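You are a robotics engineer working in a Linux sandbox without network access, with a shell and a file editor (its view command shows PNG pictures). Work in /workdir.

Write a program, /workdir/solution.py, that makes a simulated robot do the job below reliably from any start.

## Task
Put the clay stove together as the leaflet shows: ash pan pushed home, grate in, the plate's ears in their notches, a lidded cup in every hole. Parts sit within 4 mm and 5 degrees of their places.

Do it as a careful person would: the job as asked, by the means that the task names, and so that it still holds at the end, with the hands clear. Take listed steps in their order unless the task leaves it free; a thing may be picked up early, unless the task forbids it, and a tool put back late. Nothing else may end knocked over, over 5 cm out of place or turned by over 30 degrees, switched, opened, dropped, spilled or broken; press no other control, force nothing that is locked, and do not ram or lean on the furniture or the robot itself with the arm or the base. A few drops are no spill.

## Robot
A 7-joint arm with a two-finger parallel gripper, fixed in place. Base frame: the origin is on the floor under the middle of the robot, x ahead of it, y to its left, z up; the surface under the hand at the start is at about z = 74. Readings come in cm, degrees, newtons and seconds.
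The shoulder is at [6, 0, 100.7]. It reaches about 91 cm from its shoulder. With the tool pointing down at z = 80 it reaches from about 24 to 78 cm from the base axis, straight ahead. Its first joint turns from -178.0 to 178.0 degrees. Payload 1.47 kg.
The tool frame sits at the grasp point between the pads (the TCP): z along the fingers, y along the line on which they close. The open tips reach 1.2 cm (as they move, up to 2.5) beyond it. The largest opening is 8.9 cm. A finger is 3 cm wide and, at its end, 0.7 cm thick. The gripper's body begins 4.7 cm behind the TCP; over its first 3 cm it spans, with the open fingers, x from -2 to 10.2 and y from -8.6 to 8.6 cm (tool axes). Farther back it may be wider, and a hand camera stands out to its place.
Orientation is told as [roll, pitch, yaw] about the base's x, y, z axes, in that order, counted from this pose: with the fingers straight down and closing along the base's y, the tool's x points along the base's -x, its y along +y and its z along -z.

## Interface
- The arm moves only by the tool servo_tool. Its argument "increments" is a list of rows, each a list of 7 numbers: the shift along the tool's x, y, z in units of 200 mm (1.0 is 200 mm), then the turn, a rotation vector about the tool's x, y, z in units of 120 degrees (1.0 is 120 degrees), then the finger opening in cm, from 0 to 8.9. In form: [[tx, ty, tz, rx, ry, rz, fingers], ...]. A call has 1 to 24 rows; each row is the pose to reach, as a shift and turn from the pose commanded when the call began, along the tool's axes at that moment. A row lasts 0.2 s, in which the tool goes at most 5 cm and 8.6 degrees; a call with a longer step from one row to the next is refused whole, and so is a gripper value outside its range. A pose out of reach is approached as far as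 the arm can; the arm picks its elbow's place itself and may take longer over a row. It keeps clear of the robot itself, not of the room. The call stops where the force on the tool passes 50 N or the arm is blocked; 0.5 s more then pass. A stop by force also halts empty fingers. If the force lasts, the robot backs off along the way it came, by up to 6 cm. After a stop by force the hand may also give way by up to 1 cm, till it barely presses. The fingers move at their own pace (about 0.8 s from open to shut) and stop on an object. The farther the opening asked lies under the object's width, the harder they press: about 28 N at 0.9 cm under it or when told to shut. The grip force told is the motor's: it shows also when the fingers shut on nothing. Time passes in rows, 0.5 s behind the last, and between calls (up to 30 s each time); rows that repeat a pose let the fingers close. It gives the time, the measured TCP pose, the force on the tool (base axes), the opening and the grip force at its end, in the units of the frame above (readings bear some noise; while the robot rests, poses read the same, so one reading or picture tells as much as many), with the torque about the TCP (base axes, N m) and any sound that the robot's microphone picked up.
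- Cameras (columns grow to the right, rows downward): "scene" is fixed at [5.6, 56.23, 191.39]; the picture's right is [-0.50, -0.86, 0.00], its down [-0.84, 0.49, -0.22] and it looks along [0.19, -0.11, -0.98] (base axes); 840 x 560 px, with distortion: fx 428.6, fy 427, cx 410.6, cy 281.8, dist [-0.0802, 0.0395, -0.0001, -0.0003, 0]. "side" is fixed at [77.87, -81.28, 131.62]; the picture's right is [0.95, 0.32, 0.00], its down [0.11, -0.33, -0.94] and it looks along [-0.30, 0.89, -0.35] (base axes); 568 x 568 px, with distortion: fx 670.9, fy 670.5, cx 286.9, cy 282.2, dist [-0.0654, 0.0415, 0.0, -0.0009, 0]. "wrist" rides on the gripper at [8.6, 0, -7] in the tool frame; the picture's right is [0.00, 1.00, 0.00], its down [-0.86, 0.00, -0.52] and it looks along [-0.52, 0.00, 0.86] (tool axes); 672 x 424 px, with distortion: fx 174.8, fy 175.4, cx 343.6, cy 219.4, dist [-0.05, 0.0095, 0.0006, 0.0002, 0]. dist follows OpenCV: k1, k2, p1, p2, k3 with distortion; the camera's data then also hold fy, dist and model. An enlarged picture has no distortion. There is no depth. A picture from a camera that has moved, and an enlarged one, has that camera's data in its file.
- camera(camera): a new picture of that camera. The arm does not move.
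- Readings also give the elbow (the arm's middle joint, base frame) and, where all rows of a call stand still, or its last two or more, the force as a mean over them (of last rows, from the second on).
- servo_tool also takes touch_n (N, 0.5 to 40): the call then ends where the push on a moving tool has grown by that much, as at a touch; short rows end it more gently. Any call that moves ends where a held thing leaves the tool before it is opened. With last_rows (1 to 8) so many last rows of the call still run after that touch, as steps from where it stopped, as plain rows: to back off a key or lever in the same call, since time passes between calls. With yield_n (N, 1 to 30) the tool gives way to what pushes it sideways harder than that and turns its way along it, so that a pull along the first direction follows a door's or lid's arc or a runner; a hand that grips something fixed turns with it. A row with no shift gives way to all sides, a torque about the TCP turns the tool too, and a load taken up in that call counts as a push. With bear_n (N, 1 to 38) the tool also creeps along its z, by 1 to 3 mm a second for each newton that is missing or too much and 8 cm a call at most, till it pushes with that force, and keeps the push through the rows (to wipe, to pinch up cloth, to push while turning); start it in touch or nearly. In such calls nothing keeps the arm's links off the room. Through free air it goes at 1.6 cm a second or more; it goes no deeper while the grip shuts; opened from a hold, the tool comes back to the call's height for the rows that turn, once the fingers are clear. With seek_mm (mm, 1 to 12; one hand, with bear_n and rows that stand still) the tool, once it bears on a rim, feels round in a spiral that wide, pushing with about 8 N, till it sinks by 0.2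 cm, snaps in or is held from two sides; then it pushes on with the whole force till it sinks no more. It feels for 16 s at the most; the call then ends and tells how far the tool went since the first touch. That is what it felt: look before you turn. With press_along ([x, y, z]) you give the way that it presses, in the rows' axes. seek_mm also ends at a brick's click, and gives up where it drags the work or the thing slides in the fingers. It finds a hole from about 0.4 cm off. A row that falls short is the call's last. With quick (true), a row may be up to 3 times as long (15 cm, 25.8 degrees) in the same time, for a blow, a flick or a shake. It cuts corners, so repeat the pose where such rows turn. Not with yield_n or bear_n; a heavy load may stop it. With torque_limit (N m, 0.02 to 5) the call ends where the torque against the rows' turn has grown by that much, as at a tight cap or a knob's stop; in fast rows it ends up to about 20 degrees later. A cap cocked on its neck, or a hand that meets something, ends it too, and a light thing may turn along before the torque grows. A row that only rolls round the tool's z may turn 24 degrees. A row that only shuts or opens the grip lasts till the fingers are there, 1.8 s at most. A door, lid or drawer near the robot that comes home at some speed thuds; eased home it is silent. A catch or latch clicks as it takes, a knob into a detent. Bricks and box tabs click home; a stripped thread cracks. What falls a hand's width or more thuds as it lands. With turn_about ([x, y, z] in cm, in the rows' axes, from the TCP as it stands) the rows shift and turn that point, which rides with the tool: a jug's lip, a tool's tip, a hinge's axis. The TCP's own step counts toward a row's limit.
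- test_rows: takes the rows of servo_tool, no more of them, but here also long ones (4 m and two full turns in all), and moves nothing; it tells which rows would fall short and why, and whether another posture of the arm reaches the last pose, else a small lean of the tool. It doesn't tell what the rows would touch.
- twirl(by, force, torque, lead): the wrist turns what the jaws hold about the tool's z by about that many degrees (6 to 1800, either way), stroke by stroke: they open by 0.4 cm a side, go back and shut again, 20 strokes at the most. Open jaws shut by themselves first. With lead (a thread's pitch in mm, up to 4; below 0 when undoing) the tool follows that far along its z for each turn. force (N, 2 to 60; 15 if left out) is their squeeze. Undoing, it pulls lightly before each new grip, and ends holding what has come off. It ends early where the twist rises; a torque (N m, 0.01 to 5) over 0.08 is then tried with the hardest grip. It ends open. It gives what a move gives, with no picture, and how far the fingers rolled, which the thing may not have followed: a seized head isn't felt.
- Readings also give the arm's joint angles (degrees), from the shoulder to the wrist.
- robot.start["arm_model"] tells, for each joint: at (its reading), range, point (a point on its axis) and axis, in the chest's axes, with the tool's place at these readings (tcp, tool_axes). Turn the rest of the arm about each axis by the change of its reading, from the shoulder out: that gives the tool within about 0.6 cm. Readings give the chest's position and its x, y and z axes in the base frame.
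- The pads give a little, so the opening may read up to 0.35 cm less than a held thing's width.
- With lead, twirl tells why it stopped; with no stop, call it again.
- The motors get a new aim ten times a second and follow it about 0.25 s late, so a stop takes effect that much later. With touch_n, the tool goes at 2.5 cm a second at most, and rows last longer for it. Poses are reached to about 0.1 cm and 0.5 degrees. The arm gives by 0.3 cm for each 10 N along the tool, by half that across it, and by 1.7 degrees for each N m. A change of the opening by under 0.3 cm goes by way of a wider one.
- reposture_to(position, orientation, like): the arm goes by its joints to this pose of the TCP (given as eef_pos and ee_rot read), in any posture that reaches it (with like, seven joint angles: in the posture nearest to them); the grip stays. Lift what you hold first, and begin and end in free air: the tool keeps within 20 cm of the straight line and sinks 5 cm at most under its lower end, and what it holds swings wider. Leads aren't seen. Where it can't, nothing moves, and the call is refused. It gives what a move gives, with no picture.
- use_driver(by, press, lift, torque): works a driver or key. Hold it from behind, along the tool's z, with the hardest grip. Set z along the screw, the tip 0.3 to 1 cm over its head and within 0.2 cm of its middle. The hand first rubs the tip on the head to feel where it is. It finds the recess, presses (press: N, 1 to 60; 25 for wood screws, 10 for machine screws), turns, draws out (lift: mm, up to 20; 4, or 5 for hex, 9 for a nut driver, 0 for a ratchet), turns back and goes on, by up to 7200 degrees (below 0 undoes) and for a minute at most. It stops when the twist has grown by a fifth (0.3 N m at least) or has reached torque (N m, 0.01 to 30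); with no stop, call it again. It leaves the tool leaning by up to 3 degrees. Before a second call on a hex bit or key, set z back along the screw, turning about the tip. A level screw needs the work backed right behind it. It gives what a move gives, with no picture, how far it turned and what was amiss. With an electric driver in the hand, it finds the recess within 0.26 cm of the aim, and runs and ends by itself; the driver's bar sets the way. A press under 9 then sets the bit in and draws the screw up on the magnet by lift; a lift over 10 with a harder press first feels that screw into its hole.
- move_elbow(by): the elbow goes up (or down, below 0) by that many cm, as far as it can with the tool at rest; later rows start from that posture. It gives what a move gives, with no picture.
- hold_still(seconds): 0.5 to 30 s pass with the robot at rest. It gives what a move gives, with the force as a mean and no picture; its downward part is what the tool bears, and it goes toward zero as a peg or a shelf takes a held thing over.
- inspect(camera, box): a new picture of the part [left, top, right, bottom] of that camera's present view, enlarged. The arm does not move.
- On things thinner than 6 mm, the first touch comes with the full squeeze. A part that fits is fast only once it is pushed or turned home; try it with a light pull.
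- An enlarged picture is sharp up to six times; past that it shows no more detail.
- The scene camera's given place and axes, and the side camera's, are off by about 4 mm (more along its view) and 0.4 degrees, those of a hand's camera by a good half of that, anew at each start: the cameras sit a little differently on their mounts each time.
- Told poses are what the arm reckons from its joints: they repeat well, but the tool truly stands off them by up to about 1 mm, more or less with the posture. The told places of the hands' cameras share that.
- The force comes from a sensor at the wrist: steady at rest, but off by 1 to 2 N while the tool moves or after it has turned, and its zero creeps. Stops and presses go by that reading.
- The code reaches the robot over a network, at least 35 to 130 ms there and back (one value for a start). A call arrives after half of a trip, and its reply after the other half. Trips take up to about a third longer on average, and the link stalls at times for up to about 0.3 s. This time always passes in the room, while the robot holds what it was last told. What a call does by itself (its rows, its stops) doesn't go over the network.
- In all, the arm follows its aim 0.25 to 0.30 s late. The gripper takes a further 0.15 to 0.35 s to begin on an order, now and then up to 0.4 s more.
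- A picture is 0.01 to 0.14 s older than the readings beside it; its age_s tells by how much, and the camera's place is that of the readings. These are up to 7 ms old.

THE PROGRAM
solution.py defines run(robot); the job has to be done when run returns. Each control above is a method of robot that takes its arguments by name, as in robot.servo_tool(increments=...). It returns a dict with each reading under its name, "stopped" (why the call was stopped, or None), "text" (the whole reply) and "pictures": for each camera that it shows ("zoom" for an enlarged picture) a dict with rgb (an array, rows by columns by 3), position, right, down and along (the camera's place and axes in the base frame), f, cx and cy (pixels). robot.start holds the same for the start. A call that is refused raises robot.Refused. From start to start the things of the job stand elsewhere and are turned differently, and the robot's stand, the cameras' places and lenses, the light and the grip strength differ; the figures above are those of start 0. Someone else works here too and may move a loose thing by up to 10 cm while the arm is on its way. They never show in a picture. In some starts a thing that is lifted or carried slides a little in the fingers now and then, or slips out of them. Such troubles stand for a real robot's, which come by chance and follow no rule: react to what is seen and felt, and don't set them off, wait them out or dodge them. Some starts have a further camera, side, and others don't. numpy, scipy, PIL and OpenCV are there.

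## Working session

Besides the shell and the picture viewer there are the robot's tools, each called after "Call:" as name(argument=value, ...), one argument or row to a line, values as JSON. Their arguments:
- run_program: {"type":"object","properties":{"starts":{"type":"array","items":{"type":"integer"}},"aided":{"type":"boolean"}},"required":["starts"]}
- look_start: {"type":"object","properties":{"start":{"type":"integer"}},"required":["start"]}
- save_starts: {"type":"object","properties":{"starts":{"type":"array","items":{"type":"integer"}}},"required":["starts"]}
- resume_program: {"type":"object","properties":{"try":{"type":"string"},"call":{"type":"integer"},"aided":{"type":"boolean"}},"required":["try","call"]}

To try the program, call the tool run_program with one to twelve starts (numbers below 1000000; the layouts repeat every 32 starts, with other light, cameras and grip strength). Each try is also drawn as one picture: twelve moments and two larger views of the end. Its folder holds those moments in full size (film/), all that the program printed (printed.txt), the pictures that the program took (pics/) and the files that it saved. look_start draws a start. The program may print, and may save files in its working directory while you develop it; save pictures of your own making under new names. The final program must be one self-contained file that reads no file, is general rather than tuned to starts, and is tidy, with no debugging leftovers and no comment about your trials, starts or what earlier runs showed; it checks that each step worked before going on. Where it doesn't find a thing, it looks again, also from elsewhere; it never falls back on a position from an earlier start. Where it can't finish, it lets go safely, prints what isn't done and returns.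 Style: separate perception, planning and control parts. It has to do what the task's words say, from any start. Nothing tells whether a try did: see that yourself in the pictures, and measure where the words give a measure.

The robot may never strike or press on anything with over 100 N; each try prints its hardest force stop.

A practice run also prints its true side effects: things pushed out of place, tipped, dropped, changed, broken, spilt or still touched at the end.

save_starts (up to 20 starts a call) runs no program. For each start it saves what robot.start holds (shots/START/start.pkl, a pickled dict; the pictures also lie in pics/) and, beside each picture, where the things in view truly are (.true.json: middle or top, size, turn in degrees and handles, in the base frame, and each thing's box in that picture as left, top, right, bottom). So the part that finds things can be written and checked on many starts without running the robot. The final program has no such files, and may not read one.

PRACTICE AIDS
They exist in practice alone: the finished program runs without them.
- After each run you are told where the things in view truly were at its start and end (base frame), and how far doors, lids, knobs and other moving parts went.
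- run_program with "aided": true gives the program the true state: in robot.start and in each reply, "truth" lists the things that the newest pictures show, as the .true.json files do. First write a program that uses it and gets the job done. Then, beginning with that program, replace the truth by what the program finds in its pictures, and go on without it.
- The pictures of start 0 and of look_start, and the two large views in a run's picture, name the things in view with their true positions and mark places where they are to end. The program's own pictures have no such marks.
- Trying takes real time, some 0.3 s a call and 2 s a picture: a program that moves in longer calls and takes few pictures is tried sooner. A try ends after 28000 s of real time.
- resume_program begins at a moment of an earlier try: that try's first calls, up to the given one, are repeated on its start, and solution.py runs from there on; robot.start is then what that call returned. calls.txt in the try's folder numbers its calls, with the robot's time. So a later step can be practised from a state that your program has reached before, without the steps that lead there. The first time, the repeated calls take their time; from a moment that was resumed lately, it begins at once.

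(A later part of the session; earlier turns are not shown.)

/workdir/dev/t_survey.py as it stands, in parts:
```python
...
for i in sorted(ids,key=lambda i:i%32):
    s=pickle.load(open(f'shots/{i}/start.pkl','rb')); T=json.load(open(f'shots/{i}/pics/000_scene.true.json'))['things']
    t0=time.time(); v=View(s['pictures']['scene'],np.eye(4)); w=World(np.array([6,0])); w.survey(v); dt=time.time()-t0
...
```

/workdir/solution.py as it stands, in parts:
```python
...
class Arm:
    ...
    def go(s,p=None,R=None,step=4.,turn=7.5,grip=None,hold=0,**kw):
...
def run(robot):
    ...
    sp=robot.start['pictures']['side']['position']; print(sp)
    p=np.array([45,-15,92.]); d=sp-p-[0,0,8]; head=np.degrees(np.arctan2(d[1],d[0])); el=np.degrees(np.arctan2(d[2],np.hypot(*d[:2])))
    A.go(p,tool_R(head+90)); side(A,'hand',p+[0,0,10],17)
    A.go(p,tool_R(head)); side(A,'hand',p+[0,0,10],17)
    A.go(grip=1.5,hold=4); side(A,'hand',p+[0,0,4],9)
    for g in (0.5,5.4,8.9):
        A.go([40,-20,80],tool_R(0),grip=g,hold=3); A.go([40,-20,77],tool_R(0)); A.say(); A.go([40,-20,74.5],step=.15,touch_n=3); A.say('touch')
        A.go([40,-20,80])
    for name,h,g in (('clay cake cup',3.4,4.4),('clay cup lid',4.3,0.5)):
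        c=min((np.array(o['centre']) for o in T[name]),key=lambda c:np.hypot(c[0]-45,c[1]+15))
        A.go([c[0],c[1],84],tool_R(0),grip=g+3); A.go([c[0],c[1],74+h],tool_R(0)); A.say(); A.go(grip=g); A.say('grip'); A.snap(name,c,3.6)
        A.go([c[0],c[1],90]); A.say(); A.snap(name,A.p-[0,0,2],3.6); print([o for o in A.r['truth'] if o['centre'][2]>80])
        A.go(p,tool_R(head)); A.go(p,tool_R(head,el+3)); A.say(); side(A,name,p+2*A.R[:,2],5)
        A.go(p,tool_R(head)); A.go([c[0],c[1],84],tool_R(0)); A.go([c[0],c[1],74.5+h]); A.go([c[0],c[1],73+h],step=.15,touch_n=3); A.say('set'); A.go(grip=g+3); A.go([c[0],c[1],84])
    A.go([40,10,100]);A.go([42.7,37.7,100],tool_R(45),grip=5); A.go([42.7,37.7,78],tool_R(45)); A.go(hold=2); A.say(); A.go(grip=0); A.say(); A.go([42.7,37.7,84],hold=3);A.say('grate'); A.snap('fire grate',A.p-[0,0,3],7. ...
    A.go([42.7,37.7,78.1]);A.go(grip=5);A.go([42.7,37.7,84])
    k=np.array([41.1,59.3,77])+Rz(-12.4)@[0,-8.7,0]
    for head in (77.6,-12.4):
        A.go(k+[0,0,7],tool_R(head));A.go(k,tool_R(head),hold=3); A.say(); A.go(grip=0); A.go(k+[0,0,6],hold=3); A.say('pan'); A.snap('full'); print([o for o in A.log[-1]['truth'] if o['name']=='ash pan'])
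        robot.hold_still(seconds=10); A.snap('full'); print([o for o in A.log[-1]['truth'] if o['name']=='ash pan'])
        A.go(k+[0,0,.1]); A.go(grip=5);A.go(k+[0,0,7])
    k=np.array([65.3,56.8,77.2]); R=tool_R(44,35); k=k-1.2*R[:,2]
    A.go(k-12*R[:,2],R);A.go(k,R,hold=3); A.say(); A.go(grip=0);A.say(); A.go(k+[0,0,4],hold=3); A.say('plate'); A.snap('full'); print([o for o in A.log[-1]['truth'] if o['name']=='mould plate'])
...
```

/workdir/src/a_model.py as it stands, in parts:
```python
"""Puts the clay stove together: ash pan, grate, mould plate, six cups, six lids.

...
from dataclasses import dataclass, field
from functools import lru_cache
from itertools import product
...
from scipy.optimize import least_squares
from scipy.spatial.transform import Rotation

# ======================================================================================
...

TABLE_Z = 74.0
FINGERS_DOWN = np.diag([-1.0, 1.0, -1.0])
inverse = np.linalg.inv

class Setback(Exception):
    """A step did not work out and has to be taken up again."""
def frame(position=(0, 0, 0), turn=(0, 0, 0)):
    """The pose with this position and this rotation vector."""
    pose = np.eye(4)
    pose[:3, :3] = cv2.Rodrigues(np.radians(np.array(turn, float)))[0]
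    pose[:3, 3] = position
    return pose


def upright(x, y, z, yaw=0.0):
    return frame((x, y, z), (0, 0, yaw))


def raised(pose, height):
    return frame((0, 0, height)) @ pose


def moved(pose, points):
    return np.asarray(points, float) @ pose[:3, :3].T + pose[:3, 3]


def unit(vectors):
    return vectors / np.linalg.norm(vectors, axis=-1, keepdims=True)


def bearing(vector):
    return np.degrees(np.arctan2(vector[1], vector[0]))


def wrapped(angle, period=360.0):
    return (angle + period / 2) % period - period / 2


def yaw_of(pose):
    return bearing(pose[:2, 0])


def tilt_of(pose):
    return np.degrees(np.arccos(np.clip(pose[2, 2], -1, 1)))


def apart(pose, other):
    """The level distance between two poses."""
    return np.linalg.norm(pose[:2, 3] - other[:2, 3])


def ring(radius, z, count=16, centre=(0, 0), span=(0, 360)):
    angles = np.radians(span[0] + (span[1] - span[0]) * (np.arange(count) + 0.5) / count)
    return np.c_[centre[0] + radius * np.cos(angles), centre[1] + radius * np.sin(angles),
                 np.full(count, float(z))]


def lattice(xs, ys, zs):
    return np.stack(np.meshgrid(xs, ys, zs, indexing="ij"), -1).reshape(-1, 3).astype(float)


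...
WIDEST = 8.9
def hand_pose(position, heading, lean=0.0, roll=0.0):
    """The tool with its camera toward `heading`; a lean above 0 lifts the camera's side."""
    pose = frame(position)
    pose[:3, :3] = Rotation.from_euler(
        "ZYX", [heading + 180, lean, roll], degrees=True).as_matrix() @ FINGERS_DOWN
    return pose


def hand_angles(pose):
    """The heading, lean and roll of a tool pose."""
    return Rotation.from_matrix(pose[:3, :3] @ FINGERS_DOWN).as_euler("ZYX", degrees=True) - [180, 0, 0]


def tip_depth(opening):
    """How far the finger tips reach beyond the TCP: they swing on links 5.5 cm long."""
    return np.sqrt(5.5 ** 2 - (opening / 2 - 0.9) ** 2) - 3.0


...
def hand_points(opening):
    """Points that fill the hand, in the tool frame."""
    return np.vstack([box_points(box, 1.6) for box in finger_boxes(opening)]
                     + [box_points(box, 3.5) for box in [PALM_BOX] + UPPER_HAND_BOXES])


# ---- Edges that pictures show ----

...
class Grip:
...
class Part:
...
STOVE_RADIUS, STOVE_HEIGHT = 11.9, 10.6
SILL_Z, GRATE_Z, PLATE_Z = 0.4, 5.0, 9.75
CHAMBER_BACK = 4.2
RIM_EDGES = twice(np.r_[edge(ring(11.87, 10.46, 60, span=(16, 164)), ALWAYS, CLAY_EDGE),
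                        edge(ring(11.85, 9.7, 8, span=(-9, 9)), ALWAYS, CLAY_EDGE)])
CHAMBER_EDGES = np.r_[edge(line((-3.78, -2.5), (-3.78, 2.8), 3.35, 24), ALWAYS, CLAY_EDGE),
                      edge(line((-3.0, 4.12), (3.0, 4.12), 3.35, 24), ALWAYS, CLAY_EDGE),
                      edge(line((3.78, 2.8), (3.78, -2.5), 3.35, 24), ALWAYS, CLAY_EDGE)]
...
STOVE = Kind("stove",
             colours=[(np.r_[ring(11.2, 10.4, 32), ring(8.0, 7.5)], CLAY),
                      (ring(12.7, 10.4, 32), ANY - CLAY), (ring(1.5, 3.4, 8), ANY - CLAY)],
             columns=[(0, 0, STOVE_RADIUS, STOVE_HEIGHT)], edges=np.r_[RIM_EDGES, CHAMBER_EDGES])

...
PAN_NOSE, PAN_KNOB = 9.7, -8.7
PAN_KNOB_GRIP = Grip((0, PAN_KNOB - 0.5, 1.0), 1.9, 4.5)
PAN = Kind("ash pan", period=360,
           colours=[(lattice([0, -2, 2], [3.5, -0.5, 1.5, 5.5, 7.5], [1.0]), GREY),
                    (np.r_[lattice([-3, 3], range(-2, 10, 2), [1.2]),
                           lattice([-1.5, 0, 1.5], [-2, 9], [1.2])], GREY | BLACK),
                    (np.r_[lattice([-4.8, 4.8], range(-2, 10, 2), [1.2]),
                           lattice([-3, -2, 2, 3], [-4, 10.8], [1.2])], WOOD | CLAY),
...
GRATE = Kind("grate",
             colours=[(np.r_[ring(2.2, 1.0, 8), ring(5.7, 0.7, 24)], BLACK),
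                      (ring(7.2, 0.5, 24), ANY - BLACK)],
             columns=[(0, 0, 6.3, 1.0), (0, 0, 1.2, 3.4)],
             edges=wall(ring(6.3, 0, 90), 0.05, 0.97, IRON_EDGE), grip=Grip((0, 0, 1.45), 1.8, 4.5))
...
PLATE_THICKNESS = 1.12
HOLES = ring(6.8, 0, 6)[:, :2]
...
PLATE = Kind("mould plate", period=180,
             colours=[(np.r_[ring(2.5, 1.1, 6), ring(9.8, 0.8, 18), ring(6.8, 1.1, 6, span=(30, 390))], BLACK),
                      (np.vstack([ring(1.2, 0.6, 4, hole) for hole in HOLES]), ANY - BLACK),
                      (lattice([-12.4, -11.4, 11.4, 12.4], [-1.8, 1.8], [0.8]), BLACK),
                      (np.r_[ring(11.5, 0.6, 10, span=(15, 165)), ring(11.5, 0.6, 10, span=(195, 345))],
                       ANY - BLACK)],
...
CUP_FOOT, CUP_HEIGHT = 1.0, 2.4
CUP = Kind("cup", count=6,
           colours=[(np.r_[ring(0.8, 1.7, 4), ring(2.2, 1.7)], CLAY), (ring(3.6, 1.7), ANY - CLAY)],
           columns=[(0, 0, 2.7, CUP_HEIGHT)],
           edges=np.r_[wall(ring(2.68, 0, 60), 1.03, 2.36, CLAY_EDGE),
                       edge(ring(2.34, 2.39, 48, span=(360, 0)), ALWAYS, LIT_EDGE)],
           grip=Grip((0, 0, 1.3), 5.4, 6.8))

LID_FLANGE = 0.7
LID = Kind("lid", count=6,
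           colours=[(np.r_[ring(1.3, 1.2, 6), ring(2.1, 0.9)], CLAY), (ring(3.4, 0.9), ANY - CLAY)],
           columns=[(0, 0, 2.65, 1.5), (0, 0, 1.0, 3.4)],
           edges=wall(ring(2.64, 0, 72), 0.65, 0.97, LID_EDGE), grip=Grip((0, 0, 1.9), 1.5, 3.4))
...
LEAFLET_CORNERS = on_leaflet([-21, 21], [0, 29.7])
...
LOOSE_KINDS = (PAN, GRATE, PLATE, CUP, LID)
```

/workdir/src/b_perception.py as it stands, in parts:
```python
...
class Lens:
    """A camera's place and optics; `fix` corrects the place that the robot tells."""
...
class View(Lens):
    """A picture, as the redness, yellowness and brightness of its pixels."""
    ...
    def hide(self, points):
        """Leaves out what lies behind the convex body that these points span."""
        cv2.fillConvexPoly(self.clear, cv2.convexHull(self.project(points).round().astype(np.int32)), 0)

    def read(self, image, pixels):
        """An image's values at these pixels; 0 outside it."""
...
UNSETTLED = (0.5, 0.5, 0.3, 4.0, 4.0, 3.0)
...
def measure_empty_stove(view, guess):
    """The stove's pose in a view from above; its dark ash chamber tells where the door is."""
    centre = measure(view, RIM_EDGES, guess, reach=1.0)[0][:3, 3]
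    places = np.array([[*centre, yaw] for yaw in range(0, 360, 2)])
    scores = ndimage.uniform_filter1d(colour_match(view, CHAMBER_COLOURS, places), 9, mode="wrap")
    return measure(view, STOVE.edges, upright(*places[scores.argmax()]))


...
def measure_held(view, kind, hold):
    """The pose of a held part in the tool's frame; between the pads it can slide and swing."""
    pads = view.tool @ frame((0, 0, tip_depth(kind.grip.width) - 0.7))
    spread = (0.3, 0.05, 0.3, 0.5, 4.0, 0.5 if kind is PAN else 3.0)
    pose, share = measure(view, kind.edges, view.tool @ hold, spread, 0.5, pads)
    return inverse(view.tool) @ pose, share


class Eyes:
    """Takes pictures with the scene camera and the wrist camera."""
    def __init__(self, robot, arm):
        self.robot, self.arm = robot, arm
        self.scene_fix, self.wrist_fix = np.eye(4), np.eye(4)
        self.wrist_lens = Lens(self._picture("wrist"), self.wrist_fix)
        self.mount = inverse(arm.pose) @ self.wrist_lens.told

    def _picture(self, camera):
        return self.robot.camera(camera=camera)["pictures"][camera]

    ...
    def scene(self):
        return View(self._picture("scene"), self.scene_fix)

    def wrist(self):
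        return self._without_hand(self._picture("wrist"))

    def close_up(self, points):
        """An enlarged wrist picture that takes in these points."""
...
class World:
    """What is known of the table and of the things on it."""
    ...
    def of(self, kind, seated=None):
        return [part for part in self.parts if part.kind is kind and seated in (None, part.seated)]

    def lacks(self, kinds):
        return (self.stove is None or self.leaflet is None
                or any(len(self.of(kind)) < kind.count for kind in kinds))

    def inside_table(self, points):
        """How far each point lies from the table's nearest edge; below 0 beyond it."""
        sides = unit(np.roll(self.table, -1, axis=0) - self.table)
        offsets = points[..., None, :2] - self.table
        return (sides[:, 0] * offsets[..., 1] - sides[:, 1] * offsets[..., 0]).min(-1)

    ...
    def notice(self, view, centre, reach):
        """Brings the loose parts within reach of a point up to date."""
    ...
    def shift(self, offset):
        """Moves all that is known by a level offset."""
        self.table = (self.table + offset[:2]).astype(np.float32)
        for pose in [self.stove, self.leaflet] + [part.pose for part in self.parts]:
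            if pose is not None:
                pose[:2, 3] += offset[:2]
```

```bash
cd /workdir && cat > src/c_planning.py <<'EOF'


# ======================================================================================
# Planning
# ======================================================================================

SHOULDER = np.array([6.0, 0.0, 100.7])
LEANS = (0, 10, -10, 20, 30, 38)
HEADING_STEP = 15
CARRY_HEIGHT = 5.5     # clears every part that lies on the table
DOOR_LEAN = -5         # keeps the palm off the stove's rim while the pan goes in


def twist_of(tool):
    """How far the hand is turned from the middle of its last joint's range."""
    return wrapped(yaw_of(tool) - bearing(tool[:3, 3] - SHOULDER))


def wrist_distance(tool):
    """The distance from the shoulder to the wrist's centre, which lies beside the tool's axis."""
    behind = tool[:3, 3] - 24.7 * tool[:3, 2] - SHOULDER
    along = behind @ tool[:3, 2]
    return np.hypot(along, np.linalg.norm(behind - along * tool[:3, 2]) - 7.6)


def strain(tool):
    """How awkward a pose is for the arm; infinite where it is out of reach."""
    distance, twist = wrist_distance(tool), abs(twist_of(tool))
    if not 15 < distance < 64:
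        return np.inf
    return ((max(distance - 58, 22 - distance, 0) / 2.5) ** 2
            + (twist / 120) ** 2 + (max(twist - 130, 0) / 25) ** 2)


def grip_pose(pose, grip, heading, lean):
    """The tool pose that grips an upright part; leaning pads take it near their lowest corner."""
    sine = np.sin(np.radians(lean))
    contact = np.clip(1.7 * sine, -0.9, 0.9)
    point = moved(pose, grip.point) + [0, 0, (1.5 - abs(contact)) * abs(sine)]
    return hand_pose(point, heading, lean) @ frame((contact, 0, -tip_depth(grip.width)))


def placing_pose(tool, kind, hold, goal):
    """The pose near `tool` that brings a part, held at `hold`, to `goal`."""
    yaw = yaw_of(tool @ hold)
    if kind.period:
        yaw += wrapped(yaw_of(goal) - yaw, kind.period)
    return upright(*goal[:3, 3], yaw) @ inverse(hold)


def viewing_height(kind):
    """How far above its grip the wrist camera sees the whole of a part."""
    return 3 + 0.7 * kind.radius


def polar_pose(direction, distance, z, twist=0.0, lean=0.0, roll=0.0):
    """A tool pose told by its direction and distance from the shoulder."""
    position = moved(upright(*SHOULDER[:2], 0, direction), (distance, 0, z))
    return hand_pose(position, direction + twist, lean, roll)


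@dataclass
class Transfer:
    """How the hand is turned to take a part, and where it stands to put it down."""
    heading: float
    lean: float
    release: np.ndarray


class Planner:
    """Chooses grips, routes and free places among the things of a world."""

    def __init__(self, world):
        self.world = world

    def _columns(self, without):
        things = [(part.kind, part.pose) for part in self.world.parts if part is not without]
        if self.world.stove is not None:
            things.append((STOVE, self.world.stove))
        return np.reshape([(*moved(pose, (x, y, height)), radius) for kind, pose in things
                           for x, y, radius, height in kind.columns], (-1, 4))

    def _gaps(self, points, without):
        """How far each point lies beside and above each obstacle."""
        columns = self._columns(without)
        beside = np.linalg.norm(points[:, None, :2] - columns[:, :2], axis=2) - columns[:, 3]
        above = points[:, 2:] - columns[:, 2]
        if self.world.leaflet is not None:
            x, y, z = moved(inverse(self.world.leaflet), points).T
            half_width, depth, height = LEAFLET_CORNERS.max(0)
            beside = np.c_[beside, np.max([abs(x) - half_width, -y, y - depth], axis=0) - 2.5]
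            above = np.c_[above, z - height * np.clip((y + 2.5) / depth, 0, 1.1)]
        return beside, above

    def clearance(self, points, without=None):
        """How far each point lies from the nearest obstacle."""
        return np.maximum(*self._gaps(points, without)).min(1, initial=np.inf)

    def _cost(self, tool, part, rise):
        cost = max(strain(tool), strain(raised(tool, rise)))
        if np.isfinite(cost):
            gap = self.clearance(moved(tool, hand_points(part.kind.grip.opening)), part).min()
            cost += 4 * max(1.8 - gap, 0) ** 2 + (100 if gap < 0.2 else 0)
        return cost

    def _options(self, part, pose, lean, rise):
        """The (cost, heading in the part's frame, tool pose) of each way to grip a part at a pose."""
        turns = (-90, 90) if part.kind is PAN else range(0, 360, HEADING_STEP)
        tools = [grip_pose(pose, part.kind.grip, yaw_of(pose) + turn, lean) for turn in turns]
        return [(self._cost(tool, part, rise), turn, tool) for turn, tool in zip(turns, tools)]

    def transfer(self, part, goal, any_yaw=False):
        """The best way to bring a part to a goal in one grip; None if there is none."""
        period = HEADING_STEP if any_yaw else part.kind.period or HEADING_STEP
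        best, least = None, np.inf
        for lean in LEANS:
            if abs(lean) / 8 < least:
                picks = self._options(part, part.pose, lean, viewing_height(part.kind))
                for pick, put in product(picks, self._options(part, goal, lean, 5.0)):
                    cost = (pick[0] + put[0] + abs(lean) / 8
                            + abs(twist_of(pick[2]) - twist_of(put[2])) / 360)
                    if cost < least and put[0] < 100 and (pick[1] - put[1]) % period == 0:
                        best, least = Transfer(yaw_of(pick[2]), lean, put[2]), cost
        return best

    def pan_transfer(self, pan, goal):
        """The grip with which the pan goes into the door: the camera over its handle."""
        pick, put = (grip_pose(pose, PAN.grip, yaw_of(pose) - 90, DOOR_LEAN) for pose in (pan.pose, goal))
        if self._cost(pick, pan, viewing_height(PAN)) < 100:
            return Transfer(yaw_of(pick), DOOR_LEAN, put)
        return None

    def _doorway_gap(self, points):
        """How far points lie from the strip before the door that the pan and the hand need."""
        x, y, _ = moved(inverse(self.world.stove), points).T
        return np.max([abs(x) - 7, -33 - y, y + 7], axis=0)

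    def in_doorway(self):
        return [part for part in self.world.parts if part.kind is not PAN and not part.seated
                and self._doorway_gap(moved(part.pose, part.kind.hull)).min() < 0]

    def free_place(self, part):
        """A pose near a part at which it is out of the way and easy to reach."""
        shifts = np.arange(-60.0, 61.0, 2.0)
        points = lattice(part.pose[0, 3] + shifts, part.pose[1, 3] + shifts, [TABLE_Z])
        distance = np.linalg.norm((points - SHOULDER)[:, :2], axis=1)
        room = np.min([self._gaps(points, part)[0].min(1) - 3.5, self._doorway_gap(points) - 2,
                       np.linalg.norm(points - self.world.stove[:3, 3], axis=1) - STOVE_RADIUS - 7,
                       self.world.inside_table(points) - 5], axis=0) - part.kind.radius
        cost = (np.linalg.norm(points - part.pose[:3, 3], axis=1) + 30 * np.maximum(-room, 0)
                + 5 * np.maximum(abs(distance - 47) - 15, 0))
        point = points[cost.argmin()]
        yaw = bearing(point - SHOULDER) + 90 if part.kind is PAN else yaw_of(part.pose)
        return upright(*point, yaw)

    def lookout(self, point, height, twist=0.0):
        """A tool pose from which the wrist camera looks down at a point."""
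        heading = bearing(point - SHOULDER) + twist
        tools = [hand_pose(point, heading, lean) @ frame((shift, 0, -height))
                 for lean in (0, 10, -10, 20, 30) for shift in (0, -4)]
        return min(tools, key=lambda tool: strain(tool) + apart(tool, frame(point)) / 3)

    def route(self, start, goal, last_joint, opening, load=None, hold=None):
        """Poses from start to goal: round the shoulder, and up and down as the obstacles demand."""
        def polar(tool, near_twist):
            offset = tool[:3, 3] - SHOULDER
            twist = near_twist + wrapped(twist_of(tool) - near_twist)
            return np.array([bearing(offset), np.hypot(*offset[:2]), 0, twist, *hand_angles(tool)[1:]])

        first, last = polar(start, -last_joint), polar(goal, 0.0)
        count = 2 + int(np.linalg.norm((last - first) * [0.7, 0.7, 0, 0.17, 0.3, 0.3]))
        level = [polar_pose(*values) for values in np.linspace(first, last, count)]
        body = hand_points(opening) if load is None else np.r_[hand_points(opening), moved(hold, load.kind.hull)]
        heights = np.array([self._safe_height(moved(tool, body), load) for tool in level])
        heights[[0, -1]] = np.maximum(heights[[0, -1]], [start[2, 3], goal[2, 3]])
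        heights = np.minimum(np.maximum.accumulate(heights), np.maximum.accumulate(heights[::-1])[::-1])
        heights = (heights - 1.5 * abs(np.arange(count) - np.arange(count)[:, None])).max(1)
        return [raised(tool, height) for tool, height in zip(level, heights)] + [goal]

    def _safe_height(self, points, without):
        """How far these points have to be lifted to pass over everything near them."""
        beside, above = self._gaps(points, without)
        return max(TABLE_Z + CARRY_HEIGHT - points[:, 2].min(), 2.0 - above[beside < 2.5].min(initial=np.inf))
EOF
cat > src/d_control.py <<'EOF'


# ======================================================================================
# Control
# ======================================================================================


def rotation_vector(pose):
    return Rotation.from_matrix(pose[:3, :3]).as_rotvec(degrees=True)


def paced(path, stride):
    """Rows along a path that gather speed, go at most `stride` and 7.5 degrees each, and ease off."""
    path = np.array(path)
    marks = np.cumsum([0] + [max(np.linalg.norm(step[:3, 3]) / stride,
                                 np.linalg.norm(rotation_vector(step)) / 7.5, 1e-4)
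                             for step in inverse(path[:-1]) @ path[1:]])
    ramp = np.arange(1, np.ceil(marks[-1]) + 3)
    progress = np.cumsum(np.minimum(3, np.minimum(ramp, ramp[::-1])))
    stops = progress / progress[-1] * marks[-1]
    rows = np.tile(np.eye(4), (len(stops), 1, 1))
    rows[:, :3, :3] = Slerp(marks, Rotation.from_matrix(path[:, :3, :3]))(stops).as_matrix()
    rows[:, :3, 3] = np.stack([np.interp(stops, marks, axis) for axis in path[:, :3, 3].T], 1)
    return rows


class Arm:
    """Moves the tool and keeps the newest readings."""

    ROWS_PER_CALL = 22

    def __init__(self, robot):
        self.robot = robot
        self._take(robot.start)
        self.fingers = min(self.opening, WIDEST)

    def _take(self, reply):
        roll, pitch, yaw = reply["ee_rot"]
        self.pose = hand_pose(reply["eef_pos"], yaw - 180, pitch, roll)
        self.opening = reply["grip_width"]
        self.joints = reply["joint angles"]
        self.elbow = np.array(reply["elbow"])
        return reply.get("stopped")

    def _send(self, poses, **options):
        """Runs rows to these poses; gives why they were stopped, or None."""
        origin = self.pose
        for first in range(0, len(poses), self.ROWS_PER_CALL):
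            batch = poses[first:first + self.ROWS_PER_CALL]
            rows = [np.r_[step[:3, 3] / 20, rotation_vector(step) / 120, self.fingers].tolist()
                    for step in inverse(origin) @ batch]
            stopped = self._take(self.robot.servo_tool(increments=rows, **options))
            if stopped:
                return stopped
            origin = batch[-1]
        return None

    def miss(self, goal):
        """How far the tool is off a pose; 5 degrees count as a centimetre."""
        step = inverse(self.pose) @ goal
        return max(np.linalg.norm(step[:3, 3]), np.linalg.norm(rotation_vector(step)) / 5)

    def move(self, *path, stride=3.0):
        """Goes through free air along these poses."""
        stopped = self._send(paced([self.pose, *path], stride))
        if stopped or self.miss(path[-1]) > 1.5:
            raise Setback(f"the arm did not arrive ({stopped or 'out of reach'})")

    def settle(self, goal):
        """Goes to a pose close by, as exactly as the arm can."""
        for _ in range(2):
            if self.miss(goal) > 0.05:
                self.move(goal, stride=1.2)

    def feel(self, goal, force, stride=0.5):
        """Goes slowly toward a pose till it meets this force; tells whether it was stopped."""
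        return self._send(paced([self.pose, goal], stride), touch_n=force) is not None

    def grip(self, opening):
        """Sets the fingers and waits for them."""
        self.fingers = float(np.clip(opening, 0, WIDEST))
        self._send([self.pose])

    def raise_elbow(self):
        """Brings the elbow back up when it has drifted to one side."""
        side = unit(np.cross(self.pose[:3, 3] - 24.7 * self.pose[:3, 2] - SHOULDER, (0, 0, 1)))
        if abs((self.elbow - SHOULDER) @ side) > 8:
            self._take(self.robot.move_elbow(by=20))
EOF
cat > src/e_job.py <<'EOF'


# ======================================================================================
# The job
# ======================================================================================

# Where the pan's middle lies along the stove's y axis.
PAN_CLEAR, PAN_AT_DOOR, PAN_HALF_IN = -23.5, -20.0, -14.3
PAN_HOME = CHAMBER_BACK - PAN_NOSE


class Job:
    """Assembles the stove step by step and checks each step."""

    def __init__(self, robot):
        self.robot = robot
        self.arm = Arm(robot)
        self.eyes = Eyes(robot, self.arm)
        self.world = World(SHOULDER[:2])
        self.planner = Planner(self.world)
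        self.load = None    # the part in the fingers
        self.hold = None    # its pose in the tool's frame

    # ---- Moving and looking ----

    def travel(self, goal):
        self.arm.raise_elbow()
        opening = self.load.kind.grip.width if self.load else self.arm.fingers
        self.arm.move(*self.planner.route(self.arm.pose, goal, self.arm.joints[-1], opening, self.load, self.hold))
        self.check_load()

    def check_load(self):
        if self.load and self.arm.opening < self.load.kind.grip.width - 0.6:
            raise Setback(f"the {self.load.kind.name} slipped out")

    def wide_views(self):
        """Views of the whole table: with the arm drawn to either side, then from the wrist."""
        side = -np.copysign(80, self.eyes.scene_position[1])
        for direction in (side, -side):
            self.travel(polar_pose(direction, 32, TABLE_Z + 34))
            yield self.eyes.scene()
        for direction in np.linspace(-side, side, 5):
            self.travel(polar_pose(direction, 48, TABLE_Z + 34, lean=25))
            yield self.eyes.wrist()

    def survey(self, kinds):
        """Looks round till the stove, the leaflet and all parts of these kinds are known."""
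        for view in self.wide_views():
            self.world.survey(view)
            if not self.world.lacks(kinds):
                return
        if self.world.stove is None:
            raise Setback("the stove is not in sight")

    def stove_view(self):
        return self.eyes.close_up(moved(self.world.stove, ring(STOVE_RADIUS + 2.5, STOVE_HEIGHT)))

    def find_things(self):
        """Finds everything, then measures the stove and the wrist camera's mounting together."""
        self.survey(LOOSE_KINDS)
        top = moved(self.world.stove, (0, 0, STOVE_HEIGHT))
        views = []
        for twist, height in ((0, 16), (-100, 11), (0, 9), (100, 11)):
            self.travel(self.planner.lookout(top, height, twist))
            views.append(self.stove_view())
        fix, stove, share = calibrate(views, measure_empty_stove(views[0], self.world.stove)[0])
        if share < 0.45:
            self.world.stove = None
            raise Setback("the stove could not be measured")
        offset = stove[:3, 3] - self.world.stove[:3, 3]
        self.eyes.correct(fix, offset)
        self.world.shift(offset)
        self.world.stove = stove

    def loose(self, kind):
        """The part of this kind that is to be taken next: the one nearest to the stove."""
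        if not self.world.of(kind, seated=False):
            self.survey([kind])
        parts = self.world.of(kind, seated=False)
        if not parts:
            raise Setback(f"no loose {kind.name} is in sight")
        return min(parts, key=lambda part: apart(part.pose, self.world.stove))

    def part_view(self, kind, pose):
        return self.eyes.close_up(moved(pose, kind.hull * [1.15, 1.15, 1] + np.sign(kind.hull) * [1, 1, 0]))

    # ---- Taking and putting ----

    def pick(self, part, plan):
        """Takes a part by the transfer that `plan()` gives for its present place; gives that transfer."""
        kind, grip = part.kind, part.kind.grip
        self.arm.fingers = grip.opening
        for _ in range(4):
            transfer = plan()
            if transfer is None:
                raise Setback(f"the {kind.name} is out of reach")
            above = raised(grip_pose(part.pose, grip, transfer.heading, transfer.lean), viewing_height(kind))
            if apart(above, self.arm.pose) < 1.5 and self.arm.miss(above) < 4 and _:
                break
            self.travel(above)
            self.world.notice(self.eyes.wrist(), part.pose[:2, 3], 20)
            if part not in self.world.parts:
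                raise Setback(f"the {kind.name} is no longer where it was")
        pose, share = measure(self.part_view(kind, part.pose), kind.edges, part.pose, reach=0.7)
        if share < 0.5:
            self.world.parts.remove(part)
            raise Setback(f"the {kind.name} could not be measured")
        heading = transfer.heading + (yaw_of(pose) - yaw_of(part.pose) if kind.period else 0)
        part.pose = pose
        self.grasp(grip, grip_pose(pose, grip, heading, transfer.lean))
        self.load, self.hold = part, inverse(self.arm.pose) @ pose
        self.hold[1, 3] -= moved(self.hold, grip.point)[1]
        return transfer

    def grasp(self, grip, tool):
        """Comes down round a part and closes the fingers on it."""
        self.arm.settle(raised(tool, 3.2))
        if self.arm.feel(tool, 6):
            raise Setback("the fingers met something on the way down")
        self.arm.grip(grip.width - 1.2)
        if abs(self.arm.opening - grip.width) > 0.4:
            raise Setback("the fingers did not close on the part")

    def look_at_load(self):
        """Sees how the load lies in the fingers."""
        kind = self.load.kind
        hold, share = measure_held(self.part_view(kind, self.arm.pose @ self.hold), kind, self.hold)
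        if share > 0.4:
            self.hold = hold

    def put(self, goal, release, approach):
        """Carries the load to `approach` above a goal, lowers it till it rests there, and lets go."""
        part = self.load
        self.travel(raised(release, approach))
        self.look_at_load()
        release = placing_pose(release, part.kind, self.hold, goal)
        self.arm.settle(raised(release, approach))
        self.arm.feel(raised(release, 1.2), 4) or self.arm.feel(raised(release, -0.5), 4, stride=0.18)
        self.check_load()
        if self.arm.pose[2, 3] - release[2, 3] > 0.5:
            raise Setback(f"the {part.kind.name} did not go down")
        self.let_go()

    def let_go(self):
        part = self.load
        part.pose, self.load = self.arm.pose @ self.hold, None
        self.arm.grip(part.kind.grip.opening)
        self.arm.move(raised(self.arm.pose, viewing_height(part.kind)), stride=2.0)

    def set_aside(self, part):
        goal = self.planner.free_place(part)
        transfer = self.pick(part, lambda: self.planner.transfer(part, goal, any_yaw=part.kind is not PAN))
        goal = upright(*goal[:3, 3], yaw_of(transfer.release @ self.hold))
        self.put(goal, transfer.release, CARRY_HEIGHT)
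        part.pose = goal

    def seat(self, kind, place, approach):
        """Brings a part to its place in the stove and sees that it sits there."""
        part, goal = self.loose(kind), self.world.stove @ place
        if self.planner.transfer(part, goal) is None:
            self.set_aside(part)
        transfer = self.pick(part, lambda: self.planner.transfer(part, goal))
        self.put(goal, transfer.release, approach)
        pose, share = measure(self.part_view(kind, goal), kind.edges, goal, UNSETTLED)
        part.pose, part.seated = goal, True

    # ---- The steps ----

    def pan_at(self, y, lift=0.0):
        return self.world.stove @ upright(0, y, SILL_Z + lift)

    def start_pan(self):
        """Clears the way to the door and slides the pan's nose in."""
        for part in self.planner.in_doorway():
            self.set_aside(part)
        pan = self.loose(PAN)
        if self.planner.pan_transfer(pan, self.pan_at(PAN_CLEAR)) is None:
            self.set_aside(pan)
        transfer = self.pick(pan, lambda: self.planner.pan_transfer(pan, self.pan_at(PAN_CLEAR)))
        self.travel(raised(transfer.release, CARRY_HEIGHT))
        self.look_at_load()

        def tool_at(y, lift):
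            return self.pan_at(y, lift) @ inverse(self.hold)

        if self.arm.feel(tool_at(PAN_AT_DOOR, 0.35), 5):
            raise Setback("something stands before the door")
        self.arm.settle(tool_at(PAN_AT_DOOR, 0.35))
        if self.arm.feel(tool_at(PAN_HALF_IN, 0.35), 5, stride=0.3):
            raise Setback("the ash pan caught at the door")
        self.arm.feel(tool_at(PAN_HALF_IN, -0.1), 3, stride=0.15)
        self.let_go()

    def push_pan_home(self):
        pan = self.world.of(PAN)[0]
        pose, share = measure(self.part_view(PAN, pan.pose), PAN.edges, pan.pose)
        self.arm.grip(PAN_KNOB_GRIP.opening)
        heading = yaw_of(self.world.stove) - 90
        tool = grip_pose(pan.pose, PAN_KNOB_GRIP, heading, 0)
        self.arm.move(raised(tool, 6))
        self.grasp(PAN_KNOB_GRIP, tool)
        self.arm.feel(grip_pose(self.pan_at(PAN_HOME - 3), PAN_KNOB_GRIP, heading, 0), 6)
        self.arm.grip(PAN_KNOB_GRIP.opening)
        self.arm.settle(grip_pose(self.pan_at(PAN_HOME - 3), PAN_KNOB_GRIP, heading, -12))
        self.arm.grip(PAN_KNOB_GRIP.width - 1.2)
        self.arm.feel(grip_pose(self.pan_at(PAN_HOME + 1), PAN_KNOB_GRIP, heading, -12), 5, stride=0.15)
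        self.arm.grip(PAN_KNOB_GRIP.opening)
        self.arm.move(grip_pose(self.pan_at(PAN_HOME - 4, 5), PAN_KNOB_GRIP, heading, 0), stride=1.5)
        pose, share = measure(self.part_view(PAN, self.pan_at(PAN_HOME)), PAN.edges[108:], self.pan_at(PAN_HOME))
        pan.pose, pan.seated = self.pan_at(PAN_HOME), True

    def steps(self):
        yield "finding the parts", self.find_things
        yield "ash pan in the door", self.start_pan
        yield "ash pan pushed home", self.push_pan_home
        yield "grate", partial(self.seat, GRATE, upright(0, 0, GRATE_Z), 4.0)
        yield "mould plate", partial(self.seat, PLATE, upright(0, 0, PLATE_Z), 3.0)
        holes = sorted(HOLES, key=lambda hole: -apart(self.world.stove @ upright(*hole, 0), frame(SHOULDER)))
        for kind, z, approach in ((CUP, CUP_Z, 3.5), (LID, LID_Z, 3.5)):
            for number, hole in enumerate(holes, 1):
                yield f"{kind.name} {number}", partial(self.seat, kind, upright(*hole, z), approach)

    def recover(self):
        if self.load:
            self.world.parts.remove(self.load)
            self.load = None
        self.arm.grip(self.arm.opening + 2.5)
        self.arm.move(raised(self.arm.pose, 5))
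        self.world.notice(self.eyes.wrist(), self.arm.pose[:2, 3], 20)

    def run(self):
        for name, step in self.steps():
            for _ in range(4):
                try:
                    step()
                    break
                except Setback as setback:
                    print(f"{name}: {setback}")
                    self.recover()
            else:
                return
        self.travel(self.planner.lookout(moved(self.world.stove, (0, 0, STOVE_HEIGHT)), 18))
        self.stove_view()


def run(robot):
    Job(robot).run()
EOF
python3 - <<'EOF'
s=open('/workdir/src/a_model.py').read()
s=s.replace("from functools import lru_cache","from functools import lru_cache, partial").replace("import Rotation\n","import Rotation, Slerp\n")
s=s.replace('''             columns=[(0, 0, STOVE_RADIUS, STOVE_HEIGHT)], edges=np.r_[RIM_EDGES, CHAMBER_EDGES])''','''             columns=[(0, 0, 9.0, GRATE_Z)] + [(x, y, 2.2, z) for x, y, z in ring(9.8, STOVE_HEIGHT, 24)],
             edges=np.r_[RIM_EDGES, CHAMBER_EDGES])''')
s=s.replace("LID_FLANGE = 0.7\n","LID_FLANGE = 0.7\nCUP_Z = PLATE_Z + PLATE_THICKNESS - CUP_FOOT\nLID_Z = CUP_Z + CUP_HEIGHT - LID_FLANGE\n")
s=s.replace("TABLE_Z = 74.0\n","TABLE_Z = 74.0\nSHOULDER = np.array([6.0, 0.0, 100.7])\n")
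s=s.replace("Grip((0, PAN_KNOB - 0.5, 1.0), 1.9, 4.5)","Grip((0, PAN_KNOB, 1.0), 1.9, 4.5)")
open('/workdir/src/a_model.py','w').write(s)
s=open('/workdir/src/c_planning.py').read()
s=s.replace("SHOULDER = np.array([6.0, 0.0, 100.7])\n","")
open('/workdir/src/c_planning.py','w').write(s)
s=open('/workdir/src/b_perception.py').read()
s=s.replace('''        self.mount = inverse(arm.pose) @ self.wrist_lens.told
''','''        self.scene_lens = Lens(self._picture("scene"), self.scene_fix)
        self.scene_position = self.scene_lens.told[:3, 3]
        self.mount = inverse(arm.pose) @ self.wrist_lens.told

    def correct(self, wrist_fix, scene_offset):
        """Takes the wrist camera's true mounting, and how far off the scene camera sees things."""
        self.wrist_fix = wrist_fix
        self.scene_fix[:3, 3] += scene_offset @ self.scene_lens.told[:3, :3]
''')
s=s.replace('''        return View(self._picture("scene"), self.scene_fix)
''','''        view = View(self._picture("scene"), self.scene_fix)
        joints = [SHOULDER - [0, 0, 20], SHOULDER, self.arm.elbow, *moved(self.arm.pose, [(0, 0, -25), (2, 0, -5)])]
        for ends in zip(joints, joints[1:]):
            view.hide(np.vstack([end + ring(11, z) for end in ends for z in (-7, 7)]))
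        return view
''')
open('/workdir/src/b_perception.py','w').write(s)
EOF
cat > dev/wrap.py <<'EOF'


# ---- DEV ----
import pickle as _pk, time as _tm, traceback as _tb
np.set_printoptions(precision=2, suppress=True, linewidth=200)
_N={'clay stove':STOVE,'ash pan':PAN,'fire grate':GRATE,'mould plate':PLATE,'clay cake cup':CUP,'clay cup lid':LID}
class _D: f=None; truth=None; n=0; t=0; job=None; rec=[]; pics=0; prev=None; depth=0
def _log(*a):
    print('[%d %.0f]'%(_D.n,_D.t),' '*_D.depth,*a,file=_D.f,flush=True)
def _fmt(o): return '%s %s yaw %s tilt %s z %s'%(o['name'][-5:],o['centre'],o.get('yaw'),o.get('tilt'),o.get('foot_top_z'))
class _R:
    def __init__(s,r): s._r=r; s.start=r.start; s.Refused=r.Refused
    def __getattr__(s,k):
        fn=getattr(s._r,k)
        def call(**kw):
            _D.n+=1
            try: r=fn(**kw)
            except s._r.Refused as e:
                _log('REFUSED',k,e); raise
            _D.t=r.get('time_s',_D.t)
            for p in r.get('pictures',{}).values(): _D.pics+=1; p['id']=_D.n
            if k not in('camera','inspect'):
                extra={q:r[q] for q in r if q not in ('stopped','text','time_s','eef_pos','ee_rot','force','mean force','torque','grip_width','finger_force','joint angles','elbow',"joints allow a turn about the tool's z of",'chest position','chest axes','truth','pictures')}
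                _log('.',k[:5],len(kw.get('increments',[])),kw.get('touch_n',''),r['eef_pos'],r['ee_rot'],'F',r['force'],'w',r['grip_width'],'q',[round(q) for q in r['joint angles']],('STOP '+r['stopped'][:150]) if r['stopped'] else '',extra or '', r['text'][:120].replace('\n',' ') if k=='move_elbow' or 'short' in r['text'] else '')
            if r.get('truth'):
                T=r['truth']; held=_D.job and _D.job.load
                if _D.prev is not None:
                    for o in T:
                        same=[p for p in _D.prev if p['name']==o['name']]
                        near=held and _N.get(o['name']) is held.kind and np.linalg.norm(np.array(o['centre'])-(r.get('eef_pos') or _D.job.arm.pose[:3,3]))<6
                        if not near and not any(np.linalg.norm(np.subtract(p['centre'],o['centre']))<0.15 and abs(p.get('tilt',0)-o.get('tilt',0))<2 for p in same): _log('   CHANGED',_fmt(o))
                _D.prev=T+[p for p in (_D.prev or []) if p not in T][:60]; _D.truth=T
            return r
        return call
def _vs(kind,pose):
    c=[o for o in _D.truth or [] if _N.get(o['name']) is kind]
    if not c: return ''
    h=max(q[3] for q in kind.columns); mid=moved(pose,(0,0,h/2))
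    o=min(c,key=lambda o:np.linalg.norm(mid-o['centre']))
    return 'err %s dyaw %.1f true tilt %s'%(mid-o['centre'],wrapped(yaw_of(pose)-o['yaw'],kind.period or 360) if kind.period or kind is STOVE else 0,o.get('tilt'))
def _kind(edges):
    for k in _N.values():
        if edges is k.edges or edges.base is k.edges: return k
    for k in _N.values():
        if (np.abs(k.edges['point']-edges['point'][0]).sum(1)<1e-6).any(): return k
_view_init=View.__init__
def _vi(s,picture,fix): _view_init(s,picture,fix); s.id=picture.get('id'); s.picture=picture
View.__init__=_vi
def _pack(v): return dict(pic={k:(cv2.imencode('.jpg',np.asarray(x),[1,96])[1] if k=='rgb' else x) for k,x in v.picture.items()},fix=inverse(v.told)@v.pose,tool=v.tool,clear=np.packbits(v.clear))
_views={}
_measure=measure
def measure(view,edges,guess,*a,**k):
    p,s=_measure(view,edges,guess,*a,**k); kind=_kind(edges)
    _log('measure pic',view.id,kind and kind.name,p[:3,3],'yaw %.1f tilt %.1f share %.2f'%(yaw_of(p),tilt_of(p),s),'moved',p[:3,3]-guess[:3,3],_vs(kind,p) if kind else '')
    _views[view.id]=_pack(view); _D.rec.append(dict(id=view.id,kind=kind and kind.name,edges=edges,guess=guess,pose=p,share=s,truth=_D.truth))
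    return p,s
_calibrate=calibrate
def calibrate(views,stove):
    f,p,s=_calibrate(views,stove); _log('calibrate',f[:3,3],rotation_vector(f),p[:3,3],'yaw %.2f share %.2f'%(yaw_of(p),s),_vs(STOVE,p))
    for v in views: _views[v.id]=dict(_pack(v),fix=f); _D.rec.append(dict(id=v.id,kind='stove',edges=STOVE.edges,guess=stove,pose=p,share=s,truth=_D.truth))
    return f,p,s
def _trace(cls,name):
    fn=getattr(cls,name)
    def w(s,*a,**k):
        _log('>',name,*[x.kind.name+str(x.pose[:3,3]) if isinstance(x,Part) else x.name for x in a if isinstance(x,(Part,Kind))]); _D.depth+=1
        try: return fn(s,*a,**k)
        except Setback as e:
            if not getattr(e,'seen',0): e.seen=1; _log('SETBACK',e)
            raise
        finally:
            _D.depth-=1
            if cls is World:
                _views[a[0].id]=_pack(a[0]); _log('world pic',a[0].id,' '.join('%s(%.1f,%.1f)'%(p.kind.name[-5:],*p.pose[:2,3]) for p in s.parts if not p.seated), *(['leaflet',s.leaflet[:2,3],round(yaw_of(s.leaflet))] if name=='survey' and s.leaflet is not None else []))
    setattr(cls,name,w)
for _c in [c for c in list(globals().values()) if isinstance(c,type) and c.__name__ in ('Job','Handler')]:
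    for _n,_f in list(vars(_c).items()):
        if callable(_f) and _n not in('__init__','run','steps','wide_views','check_load','pan_at','part_view','stove_view','travel','holding','place_of'): _trace(_c,_n)
_trace(World,'survey'); _trace(World,'notice')
_job_init=Job.__init__
def _ji(s,r): _job_init(s,r); _D.job=getattr(s,'hand',s)
Job.__init__=_ji
_run=run
def run(robot):
    _D.f=open('log.txt','w'); _D.truth=_D.prev=robot.start.get('truth'); t0=_tm.time(); c0=_tm.process_time()
    try: _run(_R(robot))
    except Exception: _log(_tb.format_exc()); print(_tb.format_exc()[-700:])
    _log('END real %.0f cpu %.0f pics %d'%(_tm.time()-t0,_tm.process_time()-c0,_D.pics))
    if _D.truth:
        o=[o for o in _D.truth if o['name']=='clay stove']
        if o:
            S=inverse(upright(*o[0]['centre'][:2],74,o[0]['yaw']))
            for q in _D.truth: _log('FINAL',q['name'],moved(S,q['centre']),round(wrapped(q.get('yaw',0)-o[0]['yaw'])),q.get('tilt'))
    _pk.dump(dict(rec=_D.rec,views=_views),open('rec.pkl','wb'))
EOF
cat > dev/build.sh <<'EOF'
#!/bin/bash
cd /workdir
cat src/[a-z]_*.py > solution.py
if [ "$1" != "final" ]; then cat dev/wrap.py >> solution.py; for f in "$@"; do cat $f >> solution.py; done; fi
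python3 -c "import solution" && wc -l solution.py
EOF
chmod +x dev/build.sh; dev/build.sh
cat > dev/t_plan.py <<'EOF'
import sys,pickle,json,glob,time
exec(''.join(open(f).read() for f in sorted(glob.glob('src/[a-d]_*.py'))))
np.set_printoptions(precision=1,suppress=True,linewidth=150)
N={'ash pan':PAN,'fire grate':GRATE,'mould plate':PLATE,'clay cake cup':CUP,'clay cup lid':LID}
import os
LF=pickle.load(open('dev/leaf.pkl','rb')) if os.path.exists('dev/leaf.pkl') else {}
for i in [int(a) for a in sys.argv[1:]] or range(32):
    T=json.load(open(f'shots/{i}/pics/000_scene.true.json'))['things']
    for f in glob.glob(f'shots/{i}/pics/*.true.json')+glob.glob(f'shots/{i+32}/pics/*.true.json'):
        for o in json.load(open(f))['things']:
            if o['name'] in N and not any(np.linalg.norm(np.subtract(o['centre'],q['centre']))<3 for q in T): T.append(o)
    w=World(np.array([6,0]))
    if i not in LF:
        s=pickle.load(open(f'shots/{i}/start.pkl','rb')); w.survey(View(s['pictures']['scene'],np.eye(4))); w.shift(np.array(T[0]['centre'])-w.stove[:3,3]); LF[i]=(w.leaflet,w.table); pickle.dump(LF,open('dev/leaf.pkl','wb'))
    w.leaflet,w.table=LF[i]; w.stove=upright(*T[0]['centre'][:2],74,T[0]['yaw'])
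    w.parts=[Part(N[o['name']],upright(*o['centre'][:2],74,o['yaw'])) for o in T[1:]]
    P=Planner(w); out=[]; t0=time.time()
    def show(p,t,tag):
        if t is None: out.append(tag+':NONE'); return
        a=grip_pose(p.pose,p.kind.grip,t.heading,t.lean); g=[P.clearance(moved(x,hand_points(p.kind.grip.opening)),p).min() for x in (a,t.release)]
        r=P.route(a,raised(t.release,3.5),-twist_of(a),p.kind.grip.width,p,inverse(a)@p.pose); wd=[wrist_distance(x) for x in r]
        fl=('' if not t.lean else 'L%d'%t.lean)+(' gap%.1f/%.1f'%tuple(g) if min(g)<0.6 or g[0]<1.2 else '')+(' tw%.0f/%.0f'%(twist_of(a),twist_of(t.release)) if max(abs(twist_of(a)),abs(twist_of(t.release)))>130 else '')+(' WD%.1f/%.1f'%(min(wd),max(wd)) if max(wd)>63.5 or min(wd)<15 else '')+(' Z%.0f'%max(x[2,3] for x in r) if max(x[2,3] for x in r)>97 else '')
        out.append(tag+(':'+fl if fl else ''))
    for p in P.in_doorway():
        g=P.free_place(p); show(p,P.transfer(p,g,True),'aside-%s%.0f'%(p.kind.name,apart(g,p.pose))); p.pose=g
    p=w.of(PAN)[0]; g=w.stove@upright(0,-23.5,.4); t=P.pan_transfer(p,g)
    if t is None:
        f=P.free_place(p); show(p,P.transfer(p,f),'restage%.0f'%apart(f,p.pose)); p.pose=f; t=P.pan_transfer(p,g)
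    show(p,t,'pan'); p.pose=w.stove@upright(0,-5.5,.4); p.seated=True
    holes = sorted(HOLES, key=lambda hole: -apart(w.stove @ upright(*hole, 0), frame(SHOULDER)))
    for k,pl in [(GRATE,upright(0,0,GRATE_Z)),(PLATE,upright(0,0,PLATE_Z))]+[(k,upright(*h,z)) for k,z in ((CUP,CUP_Z),(LID,LID_Z)) for h in holes]:
        if not w.of(k,False): continue
        p=min(w.of(k,False),key=lambda p:apart(p.pose,w.stove)); g=w.stove@pl; show(p,P.transfer(p,g),k.name[0]); p.pose=g;p.seated=True
    print(i,'%.1fs'%(time.time()-t0),' | '.join(out))
EOF
python3 dev/t_plan.py
```

```text
1289 solution.py
0 4.1s aside-lid28 | pan:L-5 tw-170/152 | g | m:L10 | c:L20 gap1.4/0.6 | c | c | c | c | c | l: WD54.6/64.5 | l | l | l | l | l
1 3.5s aside-lid32 | pan:L-5 tw-151/152 | g | m:L38 | c | c | c | c | c | c:L30 gap1.8/0.6 | l | l | l | l | l | l
2 3.8s aside-lid27 | pan:L-5 tw166/134 | g | m:L30 | c | c | c | c | c | c | l | l:L-10 | l:L-10 | l | l | l
3 3.9s aside-grate10 | aside-lid17 | restage14:L38 | pan:NONE | g | m:L30 | c:L-10 | c:L10 | c | c | c | c | l:L10 | l | l | l | l | l
4 4.5s aside-lid29 | pan:L-5 tw31/152 | g | m:L30 | c:L-10 | c | c | c | c | c | l | l | l | l | l | l
5 4.3s aside-lid14 | pan:L-5 tw-154/-180 | g | m:L10 | c | c | c | c:L10 | c | c | l | l | l | l | l | l
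6 3.7s aside-grate4 | aside-lid38:L10 | restage11:L38 | pan:NONE | g | m:L38 | c:L-10 | c | c | c | c | c:L10 | l:L10 | l | l | l | l | l
7 3.6s aside-lid12 | aside-lid18 | restage2:L30 | pan:NONE | g | m:L38 | c:L10 | c:L10 | c | c | c:L20 gap2.6/0.6 | c:L10 | l:L10 | l:L10 | l | l | l | l
8 4.9s aside-lid29:L10 | pan:L-5 tw-130/154 | g | m:L38 | c | c:L10 | c:L10 | c | c | c:L10 | l | l | l | l | l | l
9 5.9s aside-cup30 | aside-lid24 | pan:L-5 tw27/164 | g | m:L38 | c | c | c | c | c | c | l | l | l | l | l:L10 | l
10 5.2s aside-cup37: gap1.1/2.1 | pan:L-5 tw-157/153 WD13.0/50.0 | g | m | c:L10 | c | c | c | c | c | l | l:L-10 | l | l | l | l
11 3.6s aside-grate19 | pan:L-5 tw-105/180 | g | m:L30 | c:L-10 | c:L10 | c | c | c:L10 | c:L38 gap3.3/0.5 | l | l | l | l:L10 | l | l
12 4.3s aside-cup24 | aside-lid4 | restage52:NONE | pan:NONE | g | m:L30 | c | c | c | c | c | c | l | l:L10 | l | l | l:L10 | l
13 3.3s aside-lid10 | pan:L-5 tw45/-166 | g | m:L30 | c:L-10 gap1.0/0.6 | c:L10 | c:L10 | c:L30 gap2.3/0.6 | c | c:L20 gap4.3/0.6 | l | l | l | l | l | l
14 3.5s aside-lid27 | pan:L-5 tw-149/165 | g | m:L38 | c:L-10 | c | c | c:L10 | c | c | l | l | l | l | l | l
15 3.9s aside-lid24 | pan:L-5 tw-140/156 | g | m:L38 | c:L-10 | c | c | c | c:L10 | c | l | l | l | l | l | l:L10
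16 4.5s aside-lid23 | pan:L-5 tw-143/143 | g | m:L30 | c:L-10 | c | c | c | c | c | l | l:L-10 | l:L-10 | l | l | l
17 3.4s aside-lid23 | pan:L-5 tw-177/159 | g | m:L20 | c:L-10 | c | c | c | c:L10 | c | l | l | l | l | l | l
18 3.5s aside-grate7 | aside-lid29 | pan:L-5 tw-141/154 | g | m:L38 | c | c | c | c:L10 | c:L10 | c | l | l | l | l | l | l
19 3.3s aside-cup18 | aside-lid36 | pan:L-5 tw-134/-171 | g | m:L20 | c:L-10 | c | c:L10 | c:L10 | c | c:L30 gap4.7/0.6 | l | l | l | l | l | l
20 5.2s pan:L-5 tw-161/141 | g | m:L38 | c | c | c | c | c | c | l | l | l | l | l | l
21 4.1s aside-lid25 | aside-lid6 | pan:L-5 tw-146/-180 | g | m | c:L20 gap1.4/0.6 | c | c | c | c:L10 | c | l | l | l | l | l | l
22 4.0s aside-lid25 | pan:L-5 tw-153/132 | g | m:L30 | c | c | c | c | c | c | l | l | l | l:L-10 | l | l
23 3.7s pan:L-5 tw-147/149 | g | m:L38 | c | c | c | c | c | c | l | l | l | l | l | l
24 4.3s aside-cup25:L10 gap0.4/3.9 tw148/19 | aside-lid25 | pan:L-5 WD11.6/34.9 | g:L-10 | m | c:L-10 | c | c | c | c | c:L10 | l | l | l | l | l | l
25 5.1s aside-lid28: tw130/25 | pan:L-5 tw-158/142 | g | m:L30 | c:L-10 | c | c | c | c | c | l | l | l | l | l | l
26 3.5s aside-lid34 | pan:L-5 tw23/-149 | g | m | c:L-10 | c | c:L10 | c | c:L30 gap3.1/0.6 | c:L20 gap4.1/0.6 | l | l | l:L10 | l | l | l
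27 3.7s aside-grate8 | aside-lid25 | pan:L-5 tw-138/172 | g | m:L30 | c | c | c | c | c | c | l | l | l | l | l | l:L20
28 3.5s aside-lid16:L-10 | pan:L-5 tw-138/164 WD11.9/36.7 | g | m | c:L-10 | c | c | c | c | c | l | l | l:L-10 | l | l | l
29 4.1s aside-lid33 | pan:L-5 tw36/153 WD13.0/49.5 | g | m | c:L-10 | c | c | c | c | c:L10 | l | l:L-10 | l | l | l | l
30 3.6s aside-lid4 | aside-lid48 | pan:L-5 tw-144/161 | g | m:L38 | c | c | c | c | c | c | l | l | l | l | l | l
31 3.6s aside-lid27 | pan:L-5 tw177/134 | g | m:L10 | c:L20 gap1.4/0.6 | c:L-10 | c:L-10 | c | c | c | l | l | l:L-10 | l | l | l
```

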